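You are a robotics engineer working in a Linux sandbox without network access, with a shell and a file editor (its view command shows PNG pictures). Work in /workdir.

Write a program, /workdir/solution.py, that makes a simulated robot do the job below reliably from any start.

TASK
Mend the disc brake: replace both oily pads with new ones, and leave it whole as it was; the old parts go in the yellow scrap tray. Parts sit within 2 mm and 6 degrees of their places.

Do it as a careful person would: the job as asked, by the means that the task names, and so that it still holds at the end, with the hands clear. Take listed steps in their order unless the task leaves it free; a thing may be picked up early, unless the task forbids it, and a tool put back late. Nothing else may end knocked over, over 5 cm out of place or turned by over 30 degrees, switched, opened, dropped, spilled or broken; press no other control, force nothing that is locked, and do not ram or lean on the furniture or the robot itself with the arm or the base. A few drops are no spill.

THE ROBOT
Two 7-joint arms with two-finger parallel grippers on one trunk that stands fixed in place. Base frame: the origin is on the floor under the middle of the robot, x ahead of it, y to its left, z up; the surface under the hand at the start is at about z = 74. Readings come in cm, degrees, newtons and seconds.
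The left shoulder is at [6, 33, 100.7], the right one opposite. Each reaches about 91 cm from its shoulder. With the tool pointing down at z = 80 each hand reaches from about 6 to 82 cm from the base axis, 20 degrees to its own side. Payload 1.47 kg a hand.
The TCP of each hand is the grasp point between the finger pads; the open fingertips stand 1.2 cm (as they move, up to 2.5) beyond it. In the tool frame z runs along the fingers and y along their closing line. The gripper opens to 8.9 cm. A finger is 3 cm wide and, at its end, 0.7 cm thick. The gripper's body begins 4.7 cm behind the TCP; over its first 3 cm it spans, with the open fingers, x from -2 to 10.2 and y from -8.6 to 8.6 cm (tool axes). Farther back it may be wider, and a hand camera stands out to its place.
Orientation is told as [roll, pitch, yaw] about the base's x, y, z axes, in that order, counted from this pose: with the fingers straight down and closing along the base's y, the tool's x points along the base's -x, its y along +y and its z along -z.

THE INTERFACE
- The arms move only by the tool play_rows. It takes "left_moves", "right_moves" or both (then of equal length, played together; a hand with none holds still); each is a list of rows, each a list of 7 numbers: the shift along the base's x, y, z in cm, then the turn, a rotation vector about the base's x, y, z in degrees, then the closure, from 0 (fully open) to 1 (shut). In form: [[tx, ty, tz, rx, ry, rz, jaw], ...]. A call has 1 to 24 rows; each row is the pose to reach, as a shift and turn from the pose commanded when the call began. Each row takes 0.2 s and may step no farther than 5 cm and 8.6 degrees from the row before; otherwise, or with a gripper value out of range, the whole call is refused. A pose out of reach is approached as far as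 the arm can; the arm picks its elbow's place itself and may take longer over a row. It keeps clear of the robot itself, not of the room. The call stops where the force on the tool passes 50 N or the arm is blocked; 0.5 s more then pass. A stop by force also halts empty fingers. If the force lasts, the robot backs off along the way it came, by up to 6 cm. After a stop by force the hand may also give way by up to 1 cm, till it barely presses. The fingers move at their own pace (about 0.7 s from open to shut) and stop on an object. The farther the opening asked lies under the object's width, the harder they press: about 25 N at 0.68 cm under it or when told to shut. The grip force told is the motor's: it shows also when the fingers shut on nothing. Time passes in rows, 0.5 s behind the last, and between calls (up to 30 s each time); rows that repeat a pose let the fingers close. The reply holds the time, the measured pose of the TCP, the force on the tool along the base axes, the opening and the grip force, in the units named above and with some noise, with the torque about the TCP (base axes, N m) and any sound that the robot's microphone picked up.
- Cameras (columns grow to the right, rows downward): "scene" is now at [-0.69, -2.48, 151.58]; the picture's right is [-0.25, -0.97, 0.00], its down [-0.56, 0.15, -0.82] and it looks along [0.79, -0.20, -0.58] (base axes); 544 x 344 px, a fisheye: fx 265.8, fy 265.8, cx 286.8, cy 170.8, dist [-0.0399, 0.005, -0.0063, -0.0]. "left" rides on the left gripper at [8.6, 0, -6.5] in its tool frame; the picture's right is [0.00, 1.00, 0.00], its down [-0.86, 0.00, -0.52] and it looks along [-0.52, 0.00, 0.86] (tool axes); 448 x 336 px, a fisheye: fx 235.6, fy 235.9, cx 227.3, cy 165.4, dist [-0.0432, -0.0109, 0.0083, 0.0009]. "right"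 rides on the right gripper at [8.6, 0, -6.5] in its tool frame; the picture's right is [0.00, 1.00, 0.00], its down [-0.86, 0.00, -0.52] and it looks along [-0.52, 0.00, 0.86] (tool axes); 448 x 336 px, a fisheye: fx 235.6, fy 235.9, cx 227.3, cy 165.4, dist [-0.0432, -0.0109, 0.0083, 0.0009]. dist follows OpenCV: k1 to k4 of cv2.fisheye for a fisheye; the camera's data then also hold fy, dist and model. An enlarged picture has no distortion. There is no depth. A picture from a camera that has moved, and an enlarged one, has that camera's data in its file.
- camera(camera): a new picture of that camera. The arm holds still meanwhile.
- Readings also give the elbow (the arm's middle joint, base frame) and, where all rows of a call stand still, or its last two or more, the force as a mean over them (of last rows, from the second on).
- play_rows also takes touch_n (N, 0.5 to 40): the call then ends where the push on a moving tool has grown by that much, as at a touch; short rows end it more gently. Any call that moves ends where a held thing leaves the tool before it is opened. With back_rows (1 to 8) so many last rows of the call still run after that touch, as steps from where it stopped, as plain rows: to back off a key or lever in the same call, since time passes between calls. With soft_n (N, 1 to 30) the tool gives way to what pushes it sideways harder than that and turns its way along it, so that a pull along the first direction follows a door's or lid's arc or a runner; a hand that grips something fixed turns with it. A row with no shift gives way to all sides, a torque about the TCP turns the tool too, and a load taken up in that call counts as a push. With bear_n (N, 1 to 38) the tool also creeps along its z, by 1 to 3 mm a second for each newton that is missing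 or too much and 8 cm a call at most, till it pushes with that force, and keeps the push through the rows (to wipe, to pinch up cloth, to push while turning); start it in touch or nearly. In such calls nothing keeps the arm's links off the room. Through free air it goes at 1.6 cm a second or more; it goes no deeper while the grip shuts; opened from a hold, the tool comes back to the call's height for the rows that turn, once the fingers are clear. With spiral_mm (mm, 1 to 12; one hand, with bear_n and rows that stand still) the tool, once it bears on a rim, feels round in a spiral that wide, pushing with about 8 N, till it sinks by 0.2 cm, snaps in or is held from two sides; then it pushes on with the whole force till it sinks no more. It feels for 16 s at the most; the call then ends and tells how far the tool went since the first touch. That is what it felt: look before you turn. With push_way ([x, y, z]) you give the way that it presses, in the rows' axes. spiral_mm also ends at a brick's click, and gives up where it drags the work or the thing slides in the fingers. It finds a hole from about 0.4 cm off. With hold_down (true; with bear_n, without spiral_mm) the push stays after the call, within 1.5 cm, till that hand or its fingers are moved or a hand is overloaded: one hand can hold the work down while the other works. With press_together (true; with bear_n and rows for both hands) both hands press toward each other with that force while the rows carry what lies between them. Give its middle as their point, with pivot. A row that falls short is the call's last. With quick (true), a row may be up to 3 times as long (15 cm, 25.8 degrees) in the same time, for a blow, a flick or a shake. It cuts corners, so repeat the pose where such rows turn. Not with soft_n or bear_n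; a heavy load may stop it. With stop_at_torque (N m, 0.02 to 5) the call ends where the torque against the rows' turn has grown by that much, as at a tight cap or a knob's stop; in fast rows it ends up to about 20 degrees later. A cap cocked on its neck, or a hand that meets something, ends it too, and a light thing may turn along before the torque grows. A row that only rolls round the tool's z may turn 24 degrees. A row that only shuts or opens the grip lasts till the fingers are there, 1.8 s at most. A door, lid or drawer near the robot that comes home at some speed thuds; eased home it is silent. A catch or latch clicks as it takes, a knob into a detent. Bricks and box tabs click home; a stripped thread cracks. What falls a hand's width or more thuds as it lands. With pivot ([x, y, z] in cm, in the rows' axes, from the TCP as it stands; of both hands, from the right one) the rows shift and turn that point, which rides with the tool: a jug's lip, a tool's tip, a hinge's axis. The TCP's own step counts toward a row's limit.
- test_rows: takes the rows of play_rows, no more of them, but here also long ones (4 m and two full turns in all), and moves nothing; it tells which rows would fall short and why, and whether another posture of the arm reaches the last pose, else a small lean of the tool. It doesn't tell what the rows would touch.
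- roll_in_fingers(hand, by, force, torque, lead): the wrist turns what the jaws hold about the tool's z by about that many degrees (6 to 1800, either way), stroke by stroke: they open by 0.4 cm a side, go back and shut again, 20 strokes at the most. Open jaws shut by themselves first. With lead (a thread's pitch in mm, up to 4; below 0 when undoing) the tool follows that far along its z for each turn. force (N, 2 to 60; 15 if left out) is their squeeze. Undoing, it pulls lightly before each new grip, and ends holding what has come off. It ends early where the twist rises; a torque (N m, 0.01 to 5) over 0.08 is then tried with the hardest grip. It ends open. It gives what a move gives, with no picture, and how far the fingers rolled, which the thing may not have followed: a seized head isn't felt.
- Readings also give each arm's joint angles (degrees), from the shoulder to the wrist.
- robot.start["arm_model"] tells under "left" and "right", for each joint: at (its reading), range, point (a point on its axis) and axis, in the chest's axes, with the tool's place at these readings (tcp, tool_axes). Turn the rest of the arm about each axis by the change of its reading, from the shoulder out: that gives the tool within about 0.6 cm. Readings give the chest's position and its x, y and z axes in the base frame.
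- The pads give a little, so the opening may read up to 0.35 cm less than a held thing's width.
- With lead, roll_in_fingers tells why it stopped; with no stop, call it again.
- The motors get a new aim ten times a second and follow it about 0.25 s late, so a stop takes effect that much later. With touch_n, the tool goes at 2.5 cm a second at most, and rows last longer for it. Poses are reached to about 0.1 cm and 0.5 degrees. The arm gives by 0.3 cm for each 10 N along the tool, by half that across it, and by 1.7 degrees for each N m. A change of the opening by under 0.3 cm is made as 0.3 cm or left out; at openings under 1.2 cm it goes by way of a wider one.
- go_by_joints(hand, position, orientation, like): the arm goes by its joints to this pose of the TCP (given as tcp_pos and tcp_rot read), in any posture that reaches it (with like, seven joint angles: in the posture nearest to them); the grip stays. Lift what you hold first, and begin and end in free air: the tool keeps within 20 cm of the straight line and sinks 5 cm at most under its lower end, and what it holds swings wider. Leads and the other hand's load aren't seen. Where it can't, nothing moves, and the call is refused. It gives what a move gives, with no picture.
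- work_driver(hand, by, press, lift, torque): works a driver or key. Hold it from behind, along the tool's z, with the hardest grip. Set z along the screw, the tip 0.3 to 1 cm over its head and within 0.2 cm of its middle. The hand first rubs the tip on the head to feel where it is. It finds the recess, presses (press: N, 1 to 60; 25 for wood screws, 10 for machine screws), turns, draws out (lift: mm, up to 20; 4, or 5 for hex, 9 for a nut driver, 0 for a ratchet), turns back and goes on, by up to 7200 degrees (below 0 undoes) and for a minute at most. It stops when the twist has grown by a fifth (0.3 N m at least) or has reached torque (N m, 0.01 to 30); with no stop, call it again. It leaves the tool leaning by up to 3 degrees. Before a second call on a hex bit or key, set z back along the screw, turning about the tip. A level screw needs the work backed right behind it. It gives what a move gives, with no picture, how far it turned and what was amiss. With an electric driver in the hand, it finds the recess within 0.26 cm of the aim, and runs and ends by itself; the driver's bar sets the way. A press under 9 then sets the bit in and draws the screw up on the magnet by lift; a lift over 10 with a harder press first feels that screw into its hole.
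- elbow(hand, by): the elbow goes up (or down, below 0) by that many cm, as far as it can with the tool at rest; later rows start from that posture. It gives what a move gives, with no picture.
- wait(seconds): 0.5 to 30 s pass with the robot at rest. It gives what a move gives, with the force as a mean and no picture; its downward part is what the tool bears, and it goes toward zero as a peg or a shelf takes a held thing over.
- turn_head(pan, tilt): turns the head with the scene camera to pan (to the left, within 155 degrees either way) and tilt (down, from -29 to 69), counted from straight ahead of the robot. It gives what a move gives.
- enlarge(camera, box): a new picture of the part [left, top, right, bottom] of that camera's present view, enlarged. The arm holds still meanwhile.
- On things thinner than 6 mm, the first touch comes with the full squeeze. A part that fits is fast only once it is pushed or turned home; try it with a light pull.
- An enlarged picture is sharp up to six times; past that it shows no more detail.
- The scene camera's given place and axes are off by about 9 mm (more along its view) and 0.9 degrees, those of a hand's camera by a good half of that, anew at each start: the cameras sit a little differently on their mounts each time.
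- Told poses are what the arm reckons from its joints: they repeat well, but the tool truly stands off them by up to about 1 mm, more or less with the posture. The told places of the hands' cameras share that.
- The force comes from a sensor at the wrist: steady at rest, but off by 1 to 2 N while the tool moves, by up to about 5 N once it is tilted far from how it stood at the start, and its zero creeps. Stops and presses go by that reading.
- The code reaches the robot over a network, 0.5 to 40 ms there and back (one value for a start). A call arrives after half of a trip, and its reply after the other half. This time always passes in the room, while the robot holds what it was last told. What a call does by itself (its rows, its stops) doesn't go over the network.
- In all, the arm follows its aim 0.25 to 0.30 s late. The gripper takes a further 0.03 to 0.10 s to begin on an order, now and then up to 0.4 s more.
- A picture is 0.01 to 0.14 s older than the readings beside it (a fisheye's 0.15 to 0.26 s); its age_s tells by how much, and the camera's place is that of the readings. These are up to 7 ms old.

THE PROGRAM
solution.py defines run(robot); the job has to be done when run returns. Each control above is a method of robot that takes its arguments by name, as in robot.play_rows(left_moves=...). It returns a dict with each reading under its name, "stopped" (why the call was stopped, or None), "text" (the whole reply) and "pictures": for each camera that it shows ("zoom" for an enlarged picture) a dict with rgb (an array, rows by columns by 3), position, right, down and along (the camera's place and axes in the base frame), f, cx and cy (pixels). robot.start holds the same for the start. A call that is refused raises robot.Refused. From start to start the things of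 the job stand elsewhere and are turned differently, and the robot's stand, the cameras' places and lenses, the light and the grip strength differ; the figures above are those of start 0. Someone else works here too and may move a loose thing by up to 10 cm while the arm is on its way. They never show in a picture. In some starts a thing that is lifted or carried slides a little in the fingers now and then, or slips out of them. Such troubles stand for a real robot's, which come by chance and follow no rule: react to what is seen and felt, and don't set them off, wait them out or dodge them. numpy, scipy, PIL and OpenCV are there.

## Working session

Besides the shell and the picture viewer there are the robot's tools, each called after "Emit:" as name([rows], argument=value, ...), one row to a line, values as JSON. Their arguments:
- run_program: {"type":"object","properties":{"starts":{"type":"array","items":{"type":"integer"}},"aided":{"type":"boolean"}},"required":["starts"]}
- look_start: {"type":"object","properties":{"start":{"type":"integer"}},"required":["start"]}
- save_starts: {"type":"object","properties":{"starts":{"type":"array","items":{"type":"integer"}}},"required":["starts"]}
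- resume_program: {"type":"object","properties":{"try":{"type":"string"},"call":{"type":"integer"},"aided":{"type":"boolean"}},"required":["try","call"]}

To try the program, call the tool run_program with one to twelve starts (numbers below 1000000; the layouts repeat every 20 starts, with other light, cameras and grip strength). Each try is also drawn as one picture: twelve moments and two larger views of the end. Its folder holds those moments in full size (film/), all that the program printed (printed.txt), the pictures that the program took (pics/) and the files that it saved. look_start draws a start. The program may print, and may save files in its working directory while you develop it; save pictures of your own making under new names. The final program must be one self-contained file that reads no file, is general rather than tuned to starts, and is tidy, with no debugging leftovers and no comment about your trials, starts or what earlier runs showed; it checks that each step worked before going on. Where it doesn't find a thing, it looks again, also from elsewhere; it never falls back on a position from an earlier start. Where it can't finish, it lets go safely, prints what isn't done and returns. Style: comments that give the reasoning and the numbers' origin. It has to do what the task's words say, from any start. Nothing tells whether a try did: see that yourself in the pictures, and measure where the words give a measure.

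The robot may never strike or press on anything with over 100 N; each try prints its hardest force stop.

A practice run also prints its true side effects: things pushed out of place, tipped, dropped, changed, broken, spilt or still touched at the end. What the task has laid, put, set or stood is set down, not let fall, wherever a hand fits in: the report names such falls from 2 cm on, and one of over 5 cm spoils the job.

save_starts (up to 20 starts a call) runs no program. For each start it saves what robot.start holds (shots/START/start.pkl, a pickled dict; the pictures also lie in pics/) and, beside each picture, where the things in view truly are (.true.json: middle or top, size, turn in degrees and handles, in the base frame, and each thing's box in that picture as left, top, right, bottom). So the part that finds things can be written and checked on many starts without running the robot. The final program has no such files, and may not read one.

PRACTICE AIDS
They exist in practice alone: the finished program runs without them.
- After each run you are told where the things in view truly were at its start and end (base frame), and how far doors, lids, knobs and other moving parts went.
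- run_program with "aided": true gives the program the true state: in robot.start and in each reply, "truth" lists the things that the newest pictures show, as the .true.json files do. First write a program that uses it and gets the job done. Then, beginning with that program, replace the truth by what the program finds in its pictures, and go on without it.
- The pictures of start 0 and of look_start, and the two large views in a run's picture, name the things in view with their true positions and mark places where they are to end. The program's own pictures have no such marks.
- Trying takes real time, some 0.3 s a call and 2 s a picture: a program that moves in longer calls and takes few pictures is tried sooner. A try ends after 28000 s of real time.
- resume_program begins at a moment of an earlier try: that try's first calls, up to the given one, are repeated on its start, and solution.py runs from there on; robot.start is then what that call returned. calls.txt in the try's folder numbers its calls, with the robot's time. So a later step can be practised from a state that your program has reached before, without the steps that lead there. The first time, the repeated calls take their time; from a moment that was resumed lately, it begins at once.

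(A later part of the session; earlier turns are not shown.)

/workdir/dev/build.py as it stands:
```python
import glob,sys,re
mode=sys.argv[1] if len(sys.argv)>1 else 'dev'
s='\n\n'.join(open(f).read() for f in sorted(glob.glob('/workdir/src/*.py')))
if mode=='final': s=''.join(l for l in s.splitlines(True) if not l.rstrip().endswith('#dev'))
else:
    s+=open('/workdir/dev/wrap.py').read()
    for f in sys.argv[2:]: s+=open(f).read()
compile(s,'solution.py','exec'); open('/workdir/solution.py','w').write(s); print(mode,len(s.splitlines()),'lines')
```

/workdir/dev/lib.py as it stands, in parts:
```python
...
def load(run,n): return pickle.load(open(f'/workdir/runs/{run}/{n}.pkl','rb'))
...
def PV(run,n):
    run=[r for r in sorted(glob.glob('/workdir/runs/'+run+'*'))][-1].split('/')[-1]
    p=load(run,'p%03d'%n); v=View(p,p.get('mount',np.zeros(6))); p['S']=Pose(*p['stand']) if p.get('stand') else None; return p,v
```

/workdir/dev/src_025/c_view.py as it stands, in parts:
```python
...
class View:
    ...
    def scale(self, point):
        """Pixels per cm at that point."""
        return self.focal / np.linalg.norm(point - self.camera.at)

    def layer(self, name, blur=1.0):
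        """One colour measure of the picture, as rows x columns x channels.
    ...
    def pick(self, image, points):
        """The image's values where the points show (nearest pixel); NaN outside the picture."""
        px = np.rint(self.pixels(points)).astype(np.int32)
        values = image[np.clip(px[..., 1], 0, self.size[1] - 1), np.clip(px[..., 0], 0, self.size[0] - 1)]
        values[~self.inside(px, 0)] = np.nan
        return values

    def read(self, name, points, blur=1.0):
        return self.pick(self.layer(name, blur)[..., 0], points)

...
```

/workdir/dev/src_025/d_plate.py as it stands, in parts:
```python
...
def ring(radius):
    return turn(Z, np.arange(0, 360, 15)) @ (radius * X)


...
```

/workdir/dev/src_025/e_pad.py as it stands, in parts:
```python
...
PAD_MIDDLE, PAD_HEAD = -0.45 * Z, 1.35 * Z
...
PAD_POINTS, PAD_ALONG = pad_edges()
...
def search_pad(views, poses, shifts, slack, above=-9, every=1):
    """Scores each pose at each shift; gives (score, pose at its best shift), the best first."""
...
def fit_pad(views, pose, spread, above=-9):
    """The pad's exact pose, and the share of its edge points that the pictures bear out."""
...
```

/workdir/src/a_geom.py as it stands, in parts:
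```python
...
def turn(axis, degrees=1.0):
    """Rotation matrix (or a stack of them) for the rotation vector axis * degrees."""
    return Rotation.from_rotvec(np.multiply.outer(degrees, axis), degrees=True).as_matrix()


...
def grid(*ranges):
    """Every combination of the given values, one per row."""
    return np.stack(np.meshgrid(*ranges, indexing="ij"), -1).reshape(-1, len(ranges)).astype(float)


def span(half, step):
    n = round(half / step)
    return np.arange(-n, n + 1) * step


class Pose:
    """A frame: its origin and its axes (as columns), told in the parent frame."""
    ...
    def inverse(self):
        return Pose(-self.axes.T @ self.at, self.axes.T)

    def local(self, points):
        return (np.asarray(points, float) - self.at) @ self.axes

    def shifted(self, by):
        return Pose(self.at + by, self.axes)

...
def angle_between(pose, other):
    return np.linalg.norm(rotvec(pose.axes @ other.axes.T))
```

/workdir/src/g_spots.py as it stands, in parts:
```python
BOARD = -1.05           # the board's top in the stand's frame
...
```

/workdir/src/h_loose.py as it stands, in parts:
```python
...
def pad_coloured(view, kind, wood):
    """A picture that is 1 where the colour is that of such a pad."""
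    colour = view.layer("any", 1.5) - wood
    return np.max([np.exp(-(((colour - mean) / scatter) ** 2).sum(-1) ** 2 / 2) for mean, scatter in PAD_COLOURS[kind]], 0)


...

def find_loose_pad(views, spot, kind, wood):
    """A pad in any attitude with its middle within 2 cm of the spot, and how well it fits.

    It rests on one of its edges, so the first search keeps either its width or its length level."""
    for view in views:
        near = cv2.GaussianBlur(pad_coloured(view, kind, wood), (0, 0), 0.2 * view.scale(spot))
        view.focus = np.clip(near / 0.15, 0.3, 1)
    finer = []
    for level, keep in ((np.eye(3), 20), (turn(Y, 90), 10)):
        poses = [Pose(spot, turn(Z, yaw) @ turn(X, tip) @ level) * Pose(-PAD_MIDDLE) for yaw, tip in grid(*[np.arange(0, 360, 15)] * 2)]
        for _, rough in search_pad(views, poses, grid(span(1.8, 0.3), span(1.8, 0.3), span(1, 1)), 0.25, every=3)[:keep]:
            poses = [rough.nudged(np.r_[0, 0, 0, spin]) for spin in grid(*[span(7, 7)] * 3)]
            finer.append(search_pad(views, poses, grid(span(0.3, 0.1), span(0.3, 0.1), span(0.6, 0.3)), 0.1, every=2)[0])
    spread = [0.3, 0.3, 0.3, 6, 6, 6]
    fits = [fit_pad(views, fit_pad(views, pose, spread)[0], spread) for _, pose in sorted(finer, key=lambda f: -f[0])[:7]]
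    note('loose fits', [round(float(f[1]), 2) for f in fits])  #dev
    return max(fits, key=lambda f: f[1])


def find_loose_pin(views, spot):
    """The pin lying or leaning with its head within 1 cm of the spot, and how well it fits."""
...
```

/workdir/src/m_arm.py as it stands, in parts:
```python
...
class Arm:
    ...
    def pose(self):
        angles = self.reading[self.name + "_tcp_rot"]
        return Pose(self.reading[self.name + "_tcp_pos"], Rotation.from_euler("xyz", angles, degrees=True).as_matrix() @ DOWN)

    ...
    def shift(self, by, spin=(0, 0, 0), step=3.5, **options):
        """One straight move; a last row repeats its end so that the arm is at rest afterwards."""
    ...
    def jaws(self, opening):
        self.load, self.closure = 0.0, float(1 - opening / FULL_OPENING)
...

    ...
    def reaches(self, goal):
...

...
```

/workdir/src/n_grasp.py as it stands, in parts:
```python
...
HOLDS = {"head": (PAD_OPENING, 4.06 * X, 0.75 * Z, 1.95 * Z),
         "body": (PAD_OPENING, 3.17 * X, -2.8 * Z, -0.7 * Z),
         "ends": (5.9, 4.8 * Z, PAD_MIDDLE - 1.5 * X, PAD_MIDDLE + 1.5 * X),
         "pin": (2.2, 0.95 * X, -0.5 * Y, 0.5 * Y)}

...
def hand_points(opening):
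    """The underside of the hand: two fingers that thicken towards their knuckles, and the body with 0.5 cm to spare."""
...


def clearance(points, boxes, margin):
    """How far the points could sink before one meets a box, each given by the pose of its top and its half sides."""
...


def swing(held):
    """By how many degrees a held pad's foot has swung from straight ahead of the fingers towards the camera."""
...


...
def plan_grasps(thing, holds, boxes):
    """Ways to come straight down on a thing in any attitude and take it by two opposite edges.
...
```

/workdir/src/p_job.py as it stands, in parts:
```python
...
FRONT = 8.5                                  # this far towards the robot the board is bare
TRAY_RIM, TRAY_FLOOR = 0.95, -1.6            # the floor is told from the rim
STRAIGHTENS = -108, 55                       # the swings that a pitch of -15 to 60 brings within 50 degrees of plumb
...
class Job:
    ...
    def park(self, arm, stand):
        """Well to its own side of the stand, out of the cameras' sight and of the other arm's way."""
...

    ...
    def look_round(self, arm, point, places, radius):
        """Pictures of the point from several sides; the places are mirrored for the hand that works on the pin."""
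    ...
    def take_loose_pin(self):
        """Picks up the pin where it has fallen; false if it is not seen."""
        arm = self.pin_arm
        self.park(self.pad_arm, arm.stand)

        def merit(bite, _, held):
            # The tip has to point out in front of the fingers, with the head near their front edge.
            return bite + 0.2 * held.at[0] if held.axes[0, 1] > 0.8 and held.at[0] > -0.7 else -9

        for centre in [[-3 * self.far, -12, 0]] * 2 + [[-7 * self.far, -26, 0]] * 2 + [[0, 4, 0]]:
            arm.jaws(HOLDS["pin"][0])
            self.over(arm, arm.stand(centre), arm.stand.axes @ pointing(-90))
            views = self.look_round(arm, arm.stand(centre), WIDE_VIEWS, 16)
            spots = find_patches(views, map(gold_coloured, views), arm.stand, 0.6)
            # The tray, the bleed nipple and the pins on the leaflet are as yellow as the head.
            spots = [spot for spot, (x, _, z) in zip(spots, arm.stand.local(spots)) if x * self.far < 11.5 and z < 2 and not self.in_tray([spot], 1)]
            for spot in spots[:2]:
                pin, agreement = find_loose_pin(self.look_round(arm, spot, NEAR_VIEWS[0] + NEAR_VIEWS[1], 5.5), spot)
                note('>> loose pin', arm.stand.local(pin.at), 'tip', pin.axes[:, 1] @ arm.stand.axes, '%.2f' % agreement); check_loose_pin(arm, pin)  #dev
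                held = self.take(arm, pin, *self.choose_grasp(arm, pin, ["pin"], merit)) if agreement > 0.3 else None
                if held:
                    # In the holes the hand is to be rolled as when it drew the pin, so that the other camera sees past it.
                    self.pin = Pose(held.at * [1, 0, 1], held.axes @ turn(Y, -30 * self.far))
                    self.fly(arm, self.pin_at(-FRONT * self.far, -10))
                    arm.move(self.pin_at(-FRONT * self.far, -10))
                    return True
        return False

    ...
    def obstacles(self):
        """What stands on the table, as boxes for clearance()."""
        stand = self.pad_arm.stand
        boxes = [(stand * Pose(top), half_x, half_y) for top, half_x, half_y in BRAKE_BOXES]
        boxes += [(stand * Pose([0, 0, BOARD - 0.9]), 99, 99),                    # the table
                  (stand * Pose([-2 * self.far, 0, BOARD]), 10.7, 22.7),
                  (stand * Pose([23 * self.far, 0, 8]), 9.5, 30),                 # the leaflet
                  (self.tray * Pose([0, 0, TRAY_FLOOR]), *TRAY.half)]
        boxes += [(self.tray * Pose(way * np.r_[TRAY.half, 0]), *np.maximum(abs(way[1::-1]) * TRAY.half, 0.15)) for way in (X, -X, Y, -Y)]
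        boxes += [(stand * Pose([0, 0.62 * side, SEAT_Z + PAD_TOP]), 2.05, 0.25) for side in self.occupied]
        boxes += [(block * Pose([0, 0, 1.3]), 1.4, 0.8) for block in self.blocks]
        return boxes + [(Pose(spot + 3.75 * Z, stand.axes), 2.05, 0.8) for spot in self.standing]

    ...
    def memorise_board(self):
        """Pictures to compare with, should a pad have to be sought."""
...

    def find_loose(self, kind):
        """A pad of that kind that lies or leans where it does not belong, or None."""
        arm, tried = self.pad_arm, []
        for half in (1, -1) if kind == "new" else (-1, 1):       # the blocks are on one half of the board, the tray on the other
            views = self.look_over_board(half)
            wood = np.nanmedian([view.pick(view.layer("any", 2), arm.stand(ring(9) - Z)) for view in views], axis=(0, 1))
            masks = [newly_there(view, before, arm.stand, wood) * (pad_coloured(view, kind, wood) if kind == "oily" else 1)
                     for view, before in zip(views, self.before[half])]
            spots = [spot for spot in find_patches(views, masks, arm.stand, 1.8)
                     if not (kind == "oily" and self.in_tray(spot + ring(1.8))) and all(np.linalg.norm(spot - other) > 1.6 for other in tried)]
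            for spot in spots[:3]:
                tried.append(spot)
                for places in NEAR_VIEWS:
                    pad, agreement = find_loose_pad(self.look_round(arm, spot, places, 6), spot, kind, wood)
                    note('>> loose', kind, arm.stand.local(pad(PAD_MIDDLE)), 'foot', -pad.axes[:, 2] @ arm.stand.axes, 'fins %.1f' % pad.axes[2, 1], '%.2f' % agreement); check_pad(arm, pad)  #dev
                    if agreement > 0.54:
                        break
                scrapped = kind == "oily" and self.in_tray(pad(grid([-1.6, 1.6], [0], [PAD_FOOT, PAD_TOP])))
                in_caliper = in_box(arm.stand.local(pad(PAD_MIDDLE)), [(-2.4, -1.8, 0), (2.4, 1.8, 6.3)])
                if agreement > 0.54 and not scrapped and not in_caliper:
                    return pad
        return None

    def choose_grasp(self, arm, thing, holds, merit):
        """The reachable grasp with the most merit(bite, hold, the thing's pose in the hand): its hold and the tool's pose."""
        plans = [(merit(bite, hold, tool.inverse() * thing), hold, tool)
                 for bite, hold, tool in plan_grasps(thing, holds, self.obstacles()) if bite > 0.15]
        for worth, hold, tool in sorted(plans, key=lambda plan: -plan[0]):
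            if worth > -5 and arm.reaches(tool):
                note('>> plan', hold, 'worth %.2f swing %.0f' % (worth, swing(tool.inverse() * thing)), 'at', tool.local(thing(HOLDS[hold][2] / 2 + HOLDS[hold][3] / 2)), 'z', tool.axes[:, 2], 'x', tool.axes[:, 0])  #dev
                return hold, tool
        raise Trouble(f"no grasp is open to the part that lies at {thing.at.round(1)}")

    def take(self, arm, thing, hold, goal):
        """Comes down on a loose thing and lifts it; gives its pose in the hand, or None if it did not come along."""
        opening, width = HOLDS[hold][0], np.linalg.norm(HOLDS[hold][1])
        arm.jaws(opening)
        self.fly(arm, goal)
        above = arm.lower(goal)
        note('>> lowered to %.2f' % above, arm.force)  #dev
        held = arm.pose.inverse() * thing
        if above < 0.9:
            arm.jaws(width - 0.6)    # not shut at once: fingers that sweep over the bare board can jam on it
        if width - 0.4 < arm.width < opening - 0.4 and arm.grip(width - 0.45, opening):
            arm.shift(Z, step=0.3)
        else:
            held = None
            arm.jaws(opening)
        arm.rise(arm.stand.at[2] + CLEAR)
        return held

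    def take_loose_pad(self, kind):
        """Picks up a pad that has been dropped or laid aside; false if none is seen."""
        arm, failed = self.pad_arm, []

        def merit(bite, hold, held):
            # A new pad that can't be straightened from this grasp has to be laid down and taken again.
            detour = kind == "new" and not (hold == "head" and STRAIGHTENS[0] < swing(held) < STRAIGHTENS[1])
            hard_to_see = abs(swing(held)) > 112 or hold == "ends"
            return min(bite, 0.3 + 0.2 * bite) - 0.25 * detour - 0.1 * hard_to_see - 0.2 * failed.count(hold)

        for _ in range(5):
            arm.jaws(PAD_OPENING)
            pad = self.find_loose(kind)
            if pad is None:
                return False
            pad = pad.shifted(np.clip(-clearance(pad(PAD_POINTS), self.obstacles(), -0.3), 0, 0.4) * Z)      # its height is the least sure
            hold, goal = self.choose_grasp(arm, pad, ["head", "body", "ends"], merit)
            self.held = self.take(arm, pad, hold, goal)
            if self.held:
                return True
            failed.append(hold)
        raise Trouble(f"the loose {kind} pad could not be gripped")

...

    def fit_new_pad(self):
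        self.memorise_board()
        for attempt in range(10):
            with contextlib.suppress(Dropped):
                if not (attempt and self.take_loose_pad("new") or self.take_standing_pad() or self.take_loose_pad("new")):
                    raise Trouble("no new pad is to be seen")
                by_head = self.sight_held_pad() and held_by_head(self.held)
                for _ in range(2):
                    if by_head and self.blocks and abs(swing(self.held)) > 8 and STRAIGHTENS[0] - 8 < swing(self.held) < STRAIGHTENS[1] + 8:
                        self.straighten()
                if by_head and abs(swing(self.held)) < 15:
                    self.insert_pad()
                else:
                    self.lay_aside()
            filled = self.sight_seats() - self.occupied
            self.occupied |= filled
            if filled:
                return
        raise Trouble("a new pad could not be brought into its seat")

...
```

```bash
cd /workdir; cat > dev/off.py <<'E'
exec(open('/workdir/dev/lib.py').read())
import re,os,types
for f in ('m_arm','n_grasp','p_job'): exec(compile(open(f'/workdir/src/{f}.py').read(),f,'exec'))
check_pad=check_stand=check_pin=lambda *a:None
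def _unpack(v): return Pose(v[1], v[2]) if isinstance(v, tuple) and isinstance(v[0], str) else [_unpack(x) for x in v] if isinstance(v, list) else v
def job_at(run,n):
    first=pickle.load(open(f'/workdir/runs/{run}/start.pkl','rb')); job=Job(types.SimpleNamespace(start=first))
    f=open(f'/workdir/runs/{run}/states.pkl','rb')
    while True:
        k,js,arms=pickle.load(f)
        if k==n: break
    up=lambda d:{k:_unpack(v) for k,v in d.items()}
    vars(job).update(up(js))
    for a,d in zip(job.arms,arms): vars(a).update(up(d))
    return job
def loose_at(run,n,spot,kind):
    job=job_at(run,n); P=[PV(run,k) for k in (n-4,n-2,n)]; views=[v for p,v in P]; S=job.pad_arm.stand
    k=n-6
    while True:
        W=[PV(run,j)[1] for j in (k-4,k-2,k)]
        if W[0].scale(S.at)<22: break
        k-=6
    wood=np.nanmedian([view.pick(view.layer("any",2),S(ring(9)-Z)) for view in W],axis=(0,1))
    return job,views,S(spot),wood,P[-1][0]
E
cat > dev/g1.py <<'E'
exec(open('/workdir/dev/off.py').read())
for run,n,spot in (('030_start13',147,(10.5,-16,-1)),('030_start6',153,(10,-16,-1))):
    job,views,spot,wood,p=loose_at(run,n,spot,'oily')
    pad,ag=find_loose_pad(views,spot,'oily',wood); S=job.pad_arm.stand
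    print(S.local(pad(PAD_MIDDLE)),ag,pad.axes[2]); pad=pad.shifted(np.clip(-clearance(pad(PAD_POINTS),job.obstacles(),-0.3),0,0.4)*Z)
    B=job.obstacles()
    for name,boxes in (('all',B),('no leaflet',B[:8]+B[9:])):
        plans=sorted(plan_grasps(pad,['head','body','ends'],boxes),key=lambda p:-p[0])[:6]
        print(name,[(round(b,2),h,job.pad_arm.reaches(t),t.axes[:,2].round(1).tolist()) for b,h,t in plans])
E
python3 dev/g1.py
```

```text
[ 10.362 -15.906  -1.275] 0.6714905933429812 [0.282 0.959 0.019]
all [(np.float64(0.11), 'ends', np.False_, [-0.0, 0.0, -1.0]), (np.float64(0.08), 'ends', np.True_, [0.2, 0.1, -1.0]), (np.float64(0.07), 'ends', np.True_, [0.2, 0.1, -1.0]), (np.float64(0.05), 'ends', np.True_, [0.5, 0.1, -0.9]), (np.float64(0.03), 'ends', np.True_, [0.7, 0.2, -0.7]), (np.float64(0.0), 'head', np.False_, [-0.3, -0.1, -1.0])]
no leaflet [(np.float64(0.45), 'ends', np.False_, [-0.5, -0.1, -0.9]), (np.float64(0.4), 'ends', np.False_, [-0.3, -0.0, -1.0]), (np.float64(0.4), 'ends', np.False_, [-0.3, -0.0, -1.0]), (np.float64(0.31), 'ends', np.False_, [-0.3, -0.0, -1.0]), (np.float64(0.31), 'ends', np.False_, [-0.3, -0.0, -1.0]), (np.float64(0.31), 'ends', np.False_, [-0.3, -0.0, -1.0])]
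[  9.86  -15.853  -0.987] 0.7972560975609756 [-0.232  0.953 -0.197]
all [(np.float64(0.21), 'ends', np.True_, [0.6, 0.4, -0.7]), (np.float64(0.15), 'ends', np.True_, [0.6, 0.4, -0.7]), (np.float64(0.09), 'ends', np.True_, [0.6, 0.4, -0.7]), (np.float64(0.05), 'ends', np.True_, [0.6, 0.4, -0.7]), (np.float64(0.0), 'head', np.False_, [-0.2, -0.1, -1.0]), (np.float64(0.0), 'head', np.False_, [-0.2, -0.1, -1.0])]
no leaflet [(np.float64(1.0), 'body', np.True_, [-0.2, -0.1, -1.0]), (np.float64(1.0), 'body', np.True_, [-0.2, -0.1, -1.0]), (np.float64(0.89), 'body', np.True_, [-0.2, -0.1, -1.0]), (np.float64(0.89), 'body', np.True_, [-0.2, -0.1, -1.0]), (np.float64(0.89), 'body', np.True_, [-0.2, -0.1, -1.0]), (np.float64(0.89), 'body', np.True_, [-0.2, -0.1, -1.0])]
```

```bash
cd /workdir; cp -r src dev/src_030; python3 - <<'E'
p='src/h_loose.py'; s=open(p).read()
old=s[s.index("def find_loose_pad("):s.index("        for _, rough in search_pad(views, poses, grid(span(1.8")]
new='''def find_loose_pad(views, spot, kind, wood, floor):
    """A pad in any attitude with its middle within 2 cm of the spot, and how well it fits.

    It rests on an edge or is wedged in a slot, so the first search keeps its width, its length or its thickness level."""
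    for view in views:
        near = cv2.GaussianBlur(pad_coloured(view, kind, wood), (0, 0), 0.2 * view.scale(spot))
        view.focus = np.clip(near / 0.15, 0.3, 1)
    finer = []
    for axis, level, keep in ((X, np.eye(3), 20), (X, turn(Y, 90), 10), (Y, np.eye(3), 10)):
        poses = [Pose(spot, turn(Z, yaw) @ turn(axis, tip) @ level) * Pose(-PAD_MIDDLE) for yaw, tip in grid(*[np.arange(0, 360, 15)] * 2)]
        poses = [pose.shifted(max(0, floor - pose(PAD_POINTS)[:, 2].min()) * Z) for pose in poses]      # its shadow pulls the spot down
'''
s=s.replace(old,new); open(p,'w').write(s)
p='src/p_job.py'; s=open(p).read()
s=s.replace("find_loose_pad(self.look_round(arm, spot, places, 6), spot, kind, wood)","find_loose_pad(self.look_round(arm, spot, places, 6), spot, kind, wood, arm.stand.at[2] + BOARD)")
open(p,'w').write(s)
E
cat > dev/g2.py <<'E'
exec(open('/workdir/dev/off.py').read())
cases=[]
for r in sorted(glob.glob('/workdir/runs/029_*')+glob.glob('/workdir/runs/030_*')):
    run=r.split('/')[-1]; P=None; seen=[]
    for l in open(r+'/log.txt'):
        if 'patches [' in l: P=np.array([p[0] for p in eval(l.split('patches ')[1])])
        m=re.match(r' *(\d+) +\S+ >> loose (new|oily) \[([^]]*)\].* (\S+)$',l)
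        if m:
            at=np.array(m[3].split(),float); spot=P[np.linalg.norm((P-at)[:,:2],axis=1).argmin()]
            if sum(np.linalg.norm(spot-s)<1.2 for s in seen)<2: cases.append((run,int(m[1]),spot,m[2],float(m[4])))
            seen.append(spot)
for run,n,spot,kind,was in cases[int(sys.argv[1])::2]:
    job,views,spot,wood,p=loose_at(run,n,spot,kind); S=job.pad_arm.stand; t=time.process_time()
    pad,ag=find_loose_pad(views,spot,kind,wood,S.at[2]+BOARD); m=pad([0,.07,-.445])
    c=min([t for t in p['truth'] if t['name'] in('oily pad','new silver pad')],key=lambda t:np.linalg.norm(t['centre']-m))
    print(run,n,kind,'was %.2f now %.2f'%(was,ag),'err',(m-c['centre']-job.pad_arm.err).round(2),'tilt %.0f'%np.degrees(np.arccos(pad.axes[2,2])),c['tilt'],'cpu %.0f'%(time.process_time()-t),flush=True)
E
(python3 dev/g2.py 0 > /tmp/a0 2>&1 & python3 dev/g2.py 1 > /tmp/a1 2>&1; wait); sort /tmp/a0 /tmp/a1
```

```text
                          ~~~~~~~~^^^^^^^^^^^^^^^^^
                          ~~~~~~~~^^^^^^^^^^^^^^^^^
    job,views,spot,wood,p=loose_at(run,n,spot,kind); S=job.pad_arm.stand; t=time.process_time()
    job,views,spot,wood,p=loose_at(run,n,spot,kind); S=job.pad_arm.stand; t=time.process_time()
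  File "/workdir/dev/g2.py", line 13, in <module>
  File "/workdir/dev/g2.py", line 13, in <module>
  File "<string>", line 17, in loose_at
  File "<string>", line 17, in loose_at
  File "<string>", line 28, in PV
  File "<string>", line 28, in PV
  File "<string>", line 6, in load
  File "<string>", line 6, in load
FileNotFoundError: [Errno 2] No such file or directory: '/workdir/runs/029_start12/p241.pkl'
FileNotFoundError: [Errno 2] No such file or directory: '/workdir/runs/029_start12/p300.pkl'
Traceback (most recent call last):
Traceback (most recent call last):
```

```bash
cd /workdir; python3 - <<'E'
p='dev/off.py'; s=open(p).read()
s=s[:s.index('def loose_at')]+'''def loose_at(run,n,spot,kind):
    job=job_at(run,n); ns=sorted(k for k in (int(f.split('/p')[-1][:-4]) for f in glob.glob(f'/workdir/runs/{run}/p[0-9]*.pkl')) if k<=n)
    P=[PV(run,k) for k in ns[-3:]]; views=[v for p,v in P]; S=job.pad_arm.stand
    while True:
        ns=ns[:-3]; W=[PV(run,j)[1] for j in ns[-3:]]
        if W[0].focal<.6*views[0].focal: break
    wood=np.nanmedian([view.pick(view.layer("any",2),S(ring(9)-Z)) for view in W],axis=(0,1))
    return job,views,S(spot),wood,P[-1][0]
'''
open(p,'w').write(s)
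E
(python3 dev/g2.py 0 > /tmp/a0 2>&1 & python3 dev/g2.py 1 > /tmp/a1 2>&1; wait); sort /tmp/a0 /tmp/a1
```

```text
                          ~~~~~~~~^^^^^^^^^^^^^^^^^
                          ~~~~~~~~^^^^^^^^^^^^^^^^^
    job,views,spot,wood,p=loose_at(run,n,spot,kind); S=job.pad_arm.stand; t=time.process_time()
    job,views,spot,wood,p=loose_at(run,n,spot,kind); S=job.pad_arm.stand; t=time.process_time()
  File "/workdir/dev/g2.py", line 13, in <module>
  File "/workdir/dev/g2.py", line 13, in <module>
  File "<string>", line 18, in loose_at
  File "<string>", line 18, in loose_at
  File "<string>", line 28, in PV
  File "<string>", line 28, in PV
  File "<string>", line 6, in load
  File "<string>", line 6, in load
FileNotFoundError: [Errno 2] No such file or directory: '/workdir/runs/029_start12/p241.pkl'
FileNotFoundError: [Errno 2] No such file or directory: '/workdir/runs/029_start12/p300.pkl'
Traceback (most recent call last):
Traceback (most recent call last):
```

```bash
cd /workdir; sed -i "s|    run=\[r for r in sorted(glob.glob('/workdir/runs/'+run+'\*'))\]\[-1\].split('/')\[-1\]|    run=(glob.glob('/workdir/runs/'+run) or sorted(glob.glob('/workdir/runs/'+run+'*')))[-1].split('/')[-1]|" dev/lib.py; tail -3 dev/lib.py; (python3 dev/g2.py 0 > /tmp/a0 2>&1 & python3 dev/g2.py 1 > /tmp/a1 2>&1; wait); sort /tmp/a0 /tmp/a1
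```

```text
def PV(run,n):
    run=(glob.glob('/workdir/runs/'+run) or sorted(glob.glob('/workdir/runs/'+run+'*')))[-1].split('/')[-1]
    p=load(run,'p%03d'%n); v=View(p,p.get('mount',np.zeros(6))); p['S']=Pose(*p['stand']) if p.get('stand') else None; return p,v
029_start1 245 new was 0.66 now 0.66 err [-0.05  0.09  0.2 ] tilt 106 104 cpu 22
029_start1 304 new was 0.74 now 0.74 err [-0.03  0.02 -0.37] tilt 85 85 cpu 22
029_start1 344 new was 0.74 now 0.74 err [-0.12  0.11 -0.23] tilt 83 85 cpu 17
029_start1 385 new was 0.72 now 0.72 err [-0.05  0.07 -0.34] tilt 86 85 cpu 18
029_start2 306 new was 0.72 now 0.71 err [-0.03  0.11  0.07] tilt 61 63 cpu 18
029_start2 366 new was 0.73 now 0.73 err [-0.1   0.13  0.06] tilt 71 71 cpu 24
029_start2 412 new was 0.78 now 0.78 err [-0.01  0.02  0.04] tilt 70 69 cpu 23
030_start10 157 oily was 0.63 now 0.63 err [0.11 0.05 0.11] tilt 68 69 cpu 18
030_start10 294 new was 0.40 now 0.50 err [ 0.07  0.3  -0.12] tilt 175 180 cpu 18
030_start10 300 new was 0.43 now 0.82 err [0.1  0.05 0.09] tilt 180 180 cpu 17
030_start10 306 new was 0.38 now 0.35 err [ 0.15 -5.63 -1.75] tilt 172 0 cpu 18
030_start10 312 new was 0.33 now 0.37 err [ 0.21 -5.16 -1.29] tilt 161 0 cpu 18
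030_start10 365 new was 0.69 now 0.69 err [0.14 0.13 0.06] tilt 62 63 cpu 17
030_start13 147 oily was 0.79 now 0.58 err [0.14 0.1  0.04] tilt 90 90 cpu 23
030_start4 176 oily was 0.33 now 0.33 err [2.47 6.89 8.55] tilt 92 90 cpu 17
030_start4 182 oily was 0.31 now 0.31 err [1.9  8.66 6.59] tilt 171 90 cpu 16
030_start4 253 new was 0.81 now 0.81 err [ 0.02  0.09 -0.39] tilt 84 85 cpu 17
030_start6 153 oily was 0.80 now 0.80 err [ 0.13  0.12 -0.07] tilt 101 101 cpu 21
030_start6 178 oily was 0.80 now 0.80 err [ 0.09  0.09 -0.1 ] tilt 101 101 cpu 19
030_start8 148 oily was 0.80 now 0.80 err [ 0.11 -0.02 -0.03] tilt 113 112 cpu 16
030_start8 285 new was 0.44 now 0.61 err [ 0.04 -0.07  0.02] tilt 52 53 cpu 18
030_start8 291 new was 0.50 now 0.64 err [ 0.02 -0.08  0.04] tilt 52 53 cpu 18
030_start8 297 new was 0.34 now 0.34 err [ 0.3  -5.7  -1.86] tilt 170 1 cpu 16
030_start8 303 new was 0.34 now 0.39 err [-0.04 -4.99  0.09] tilt 173 1 cpu 16
030_start8 309 new was 0.38 now 0.31 err [-0.33  8.07 -0.45] tilt 126 82 cpu 16
030_start8 315 new was 0.38 now 0.38 err [-0.95  3.91  3.12] tilt 156 82 cpu 16
030_start9 150 oily was 0.84 now 0.84 err [0.11 0.07 0.07] tilt 94 95 cpu 25
030_start9 189 oily was 0.73 now 0.59 err [0.12 0.19 0.02] tilt 92 95 cpu 25
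030_start9 331 new was 0.65 now 0.64 err [0.04 0.08 0.17] tilt 119 118 cpu 20
030_start9 386 new was 0.84 now 0.84 err [0.04 0.05 0.19] tilt 94 95 cpu 22
```

```bash
cd /workdir; python3 - <<'E'
p='src/h_loose.py'; s=open(p).read()
s=s.replace("""    return max(fits, key=lambda f: f[1])


def find_loose_pin""","""    best = max(fits, key=lambda f: f[1])[0]
    # The views all look down on it, so a fit may stick a little too high or too low.
    return max((fit_pad(views, fit_pad(views, best.shifted(up * Z), spread)[0], spread) for up in (-0.25, 0, 0.25)), key=lambda f: f[1])


def find_loose_pin""")
open(p,'w').write(s)
E
sed -i 's/^for run,n,spot,kind,was in cases\[/cases=[c for c in cases if (c[0],c[1]) in (("030_start13",147),("030_start9",189),("030_start10",294),("030_start8",285),("029_start1",304),("030_start10",157),("030_start4",253),("030_start8",303))]\n&/' dev/g2.py
(python3 dev/g2.py 0 > /tmp/a0 2>&1 & python3 dev/g2.py 1 > /tmp/a1 2>&1; wait); sort /tmp/a0 /tmp/a1
```

```text
029_start1 304 new was 0.74 now 0.74 err [-0.03  0.02 -0.37] tilt 85 85 cpu 24
030_start10 157 oily was 0.63 now 0.59 err [0.12 0.05 0.31] tilt 67 69 cpu 25
030_start10 294 new was 0.40 now 0.52 err [ 0.07  0.29 -0.16] tilt 175 180 cpu 26
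030_start13 147 oily was 0.79 now 0.63 err [0.15 0.1  0.04] tilt 90 90 cpu 33
030_start4 253 new was 0.81 now 0.81 err [ 0.02  0.09 -0.39] tilt 85 85 cpu 22
030_start8 285 new was 0.44 now 0.62 err [ 0.04 -0.07  0.02] tilt 52 53 cpu 27
030_start8 303 new was 0.34 now 0.33 err [-0.19 -5.04  0.24] tilt 171 1 cpu 20
030_start9 189 oily was 0.73 now 0.65 err [0.13 0.23 0.03] tilt 94 95 cpu 28
```

```bash
cd /workdir; python3 - <<'E'
p='src/h_loose.py'; s=open(p).read()
a=s.index("    best = max(fits, key=lambda f: f[1])[0]"); b=s.index("\n\ndef find_loose_pin")
s=s[:a]+"    return max(fits, key=lambda f: f[1])\n"+s[b:]
open(p,'w').write(s)

p='src/n_grasp.py'; s=open(p).read()
s=s.replace('''         "pin": (2.2''','''         "faces": (2.4, 0.5 * Y, PAD_HEAD - 2 * X, PAD_HEAD + 2 * X),
         "pin": (2.2''')
open(p,'w').write(s)

p='src/p_job.py'; s=open(p).read()
s=s.replace('''                  (stand * Pose([23 * self.far, 0, 8]), 9.5, 30),                 # the leaflet
''','')
s=s.replace('''TRAY_RIM, TRAY_FLOOR''','''BACK = 14                                    # this far the other way the leaflet may begin
TRAY_RIM, TRAY_FLOOR''',1)
old=s[s.index("    def choose_grasp("):s.index("        for worth, hold, tool in sorted(plans")]
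new='''    def choose_grasp(self, arm, thing, holds, merit, failed=()):
        """The reachable grasp with the most merit(bite, hold, the thing's pose in the hand): its hold and the tool's pose.

        Grasps that come near the leaflet, or are like the tool poses that have failed, are the last to be taken."""
        plans = []
        for bite, hold, tool in plan_grasps(thing, holds, self.obstacles()):
            at_leaflet = (self.far * arm.stand.local(tool(hand_points(HOLDS[hold][0])))[:, 0]).max() > BACK
            doubt = 0.35 * at_leaflet + 0.25 * sum(angle_between(tool, other) < 40 for other in failed)
            if bite > 0.1:
                plans.append((merit(bite, hold, tool.inverse() * thing) - doubt, hold, tool))
'''
s=s.replace(old,new)
s=s.replace('''hard_to_see = abs(swing(held)) > 112 or hold == "ends"''','''hard_to_see = abs(swing(held)) > 112 or hold in ("ends", "faces")''')
s=s.replace(" - 0.1 * hard_to_see - 0.2 * failed.count(hold)"," - 0.1 * hard_to_see")
s=s.replace('''self.choose_grasp(arm, pad, ["head", "body", "ends"], merit)''','''self.choose_grasp(arm, pad, ["head", "body", "ends", "faces"], merit, failed)''')
s=s.replace("failed.append(hold)","failed.append(goal)")
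s=s.replace("arm.jaws(width - 0.6)    # not shut at once: fingers that sweep over the bare board can jam on it","arm.jaws(max(width - 0.6, 0))        # not shut at once: fingers that sweep over the bare board can jam on it")
s=s.replace('''    def fit_new_pad(self):
        self.memorise_board()
''','''    def fit_new_pad(self):
        if len(self.blocks) <= len(self.occupied):       # else a pad is astray, and the older pictures are those without it
            self.memorise_board()
''')
s=s.replace('''        arm = self.pin_arm
        arm.shift(-4 * arm.stand.axes[:, 1] * (arm''','''        arm = self.pin_arm
        self.park(self.pad_arm, arm.stand)
        arm.shift(-4 * arm.stand.axes[:, 1] * (arm''')
open(p,'w').write(s)
E
cat > dev/g1.py <<'E'
exec(open('/workdir/dev/off.py').read())
for run,n,spot,kind in (('030_start13',147,(10.5,-16,-1),'oily'),('030_start6',153,(10,-16,-1),'oily'),('030_start8',285,(-1.5,-.5,8),'new'),('030_start10',300,(-9,11.5,-1),'new')):
    job,views,spot,wood,p=loose_at(run,n,spot,kind); S=job.pad_arm.stand
    pad,ag=find_loose_pad(views,spot,kind,wood,S.at[2]+BOARD)
    pad=pad.shifted(np.clip(-clearance(pad(PAD_POINTS),job.obstacles(),-0.3),0,0.4)*Z)
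    def merit(bite, hold, held):
        detour = kind == "new" and not (hold == "head" and STRAIGHTENS[0] < swing(held) < STRAIGHTENS[1])
        hard_to_see = abs(swing(held)) > 112 or hold in ("ends", "faces")
        return min(bite, 0.3 + 0.2 * bite) - 0.25 * detour - 0.1 * hard_to_see
    failed=[]
    for k in range(3):
        try: failed.append(job.choose_grasp(job.pad_arm,pad,['head','body','ends','faces'],merit,failed)[1]); print(run,NOTES[-1])
        except Trouble as e: print(run,e)
E
python3 dev/g1.py
```

```text
030_start13 >> plan ends worth -0.17 swing -50 at [-1.048 -0.     1.432] z [ 0.485  0.123 -0.866] x [0.838 0.22  0.5  ]
030_start13 >> plan ends worth -0.42 swing -50 at [-1.048 -0.     1.432] z [ 0.485  0.123 -0.866] x [0.838 0.22  0.5  ]
030_start13 >> plan ends worth -0.67 swing -50 at [-1.048 -0.     1.432] z [ 0.485  0.123 -0.866] x [0.838 0.22  0.5  ]
030_start6 >> plan ends worth 0.21 swing 83 at [ 0.198 -0.153  2.087] z [ 0.166  0.275 -0.947] x [-0.911 -0.325 -0.254]
030_start6 >> plan body worth 0.15 swing -102 at [ 0.    -0.049  1.687] z [-0.21  -0.1   -0.973] x [ 0.429 -0.903  0.   ]
030_start6 >> plan body worth 0.15 swing 102 at [-0.     0.049  1.687] z [-0.21  -0.1   -0.973] x [-0.429  0.903  0.   ]
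030_start8 >> plan faces worth 0.09 swing -52 at [ 0.    -0.     1.784] z [ 0.    -0.001 -1.   ] x [-1.    -0.001 -0.   ]
030_start8 >> plan faces worth 0.09 swing 52 at [-0.     0.     1.784] z [ 0.    -0.001 -1.   ] x [1.    0.001 0.   ]
030_start8 >> plan faces worth 0.07 swing 7 at [-0.     0.     1.784] z [ 0.707  0.    -0.707] x [0.707 0.001 0.707]
030_start10 >> plan head worth 0.14 swing 180 at [ 0.    -0.     1.502] z [-0.003  0.    -1.   ] x [-0.055 -0.999  0.   ]
030_start10 >> plan head worth 0.14 swing -180 at [-0.     0.     1.502] z [-0.003  0.    -1.   ] x [0.055 0.999 0.   ]
030_start10 >> plan body worth 0.11 swing 135 at [ 0.    -0.     1.484] z [-0.041 -0.706 -0.707] x [-0.036 -0.706  0.707]
```

```bash
cd /workdir; python3 dev/build.py dev
```

```text
dev 1593 lines
```

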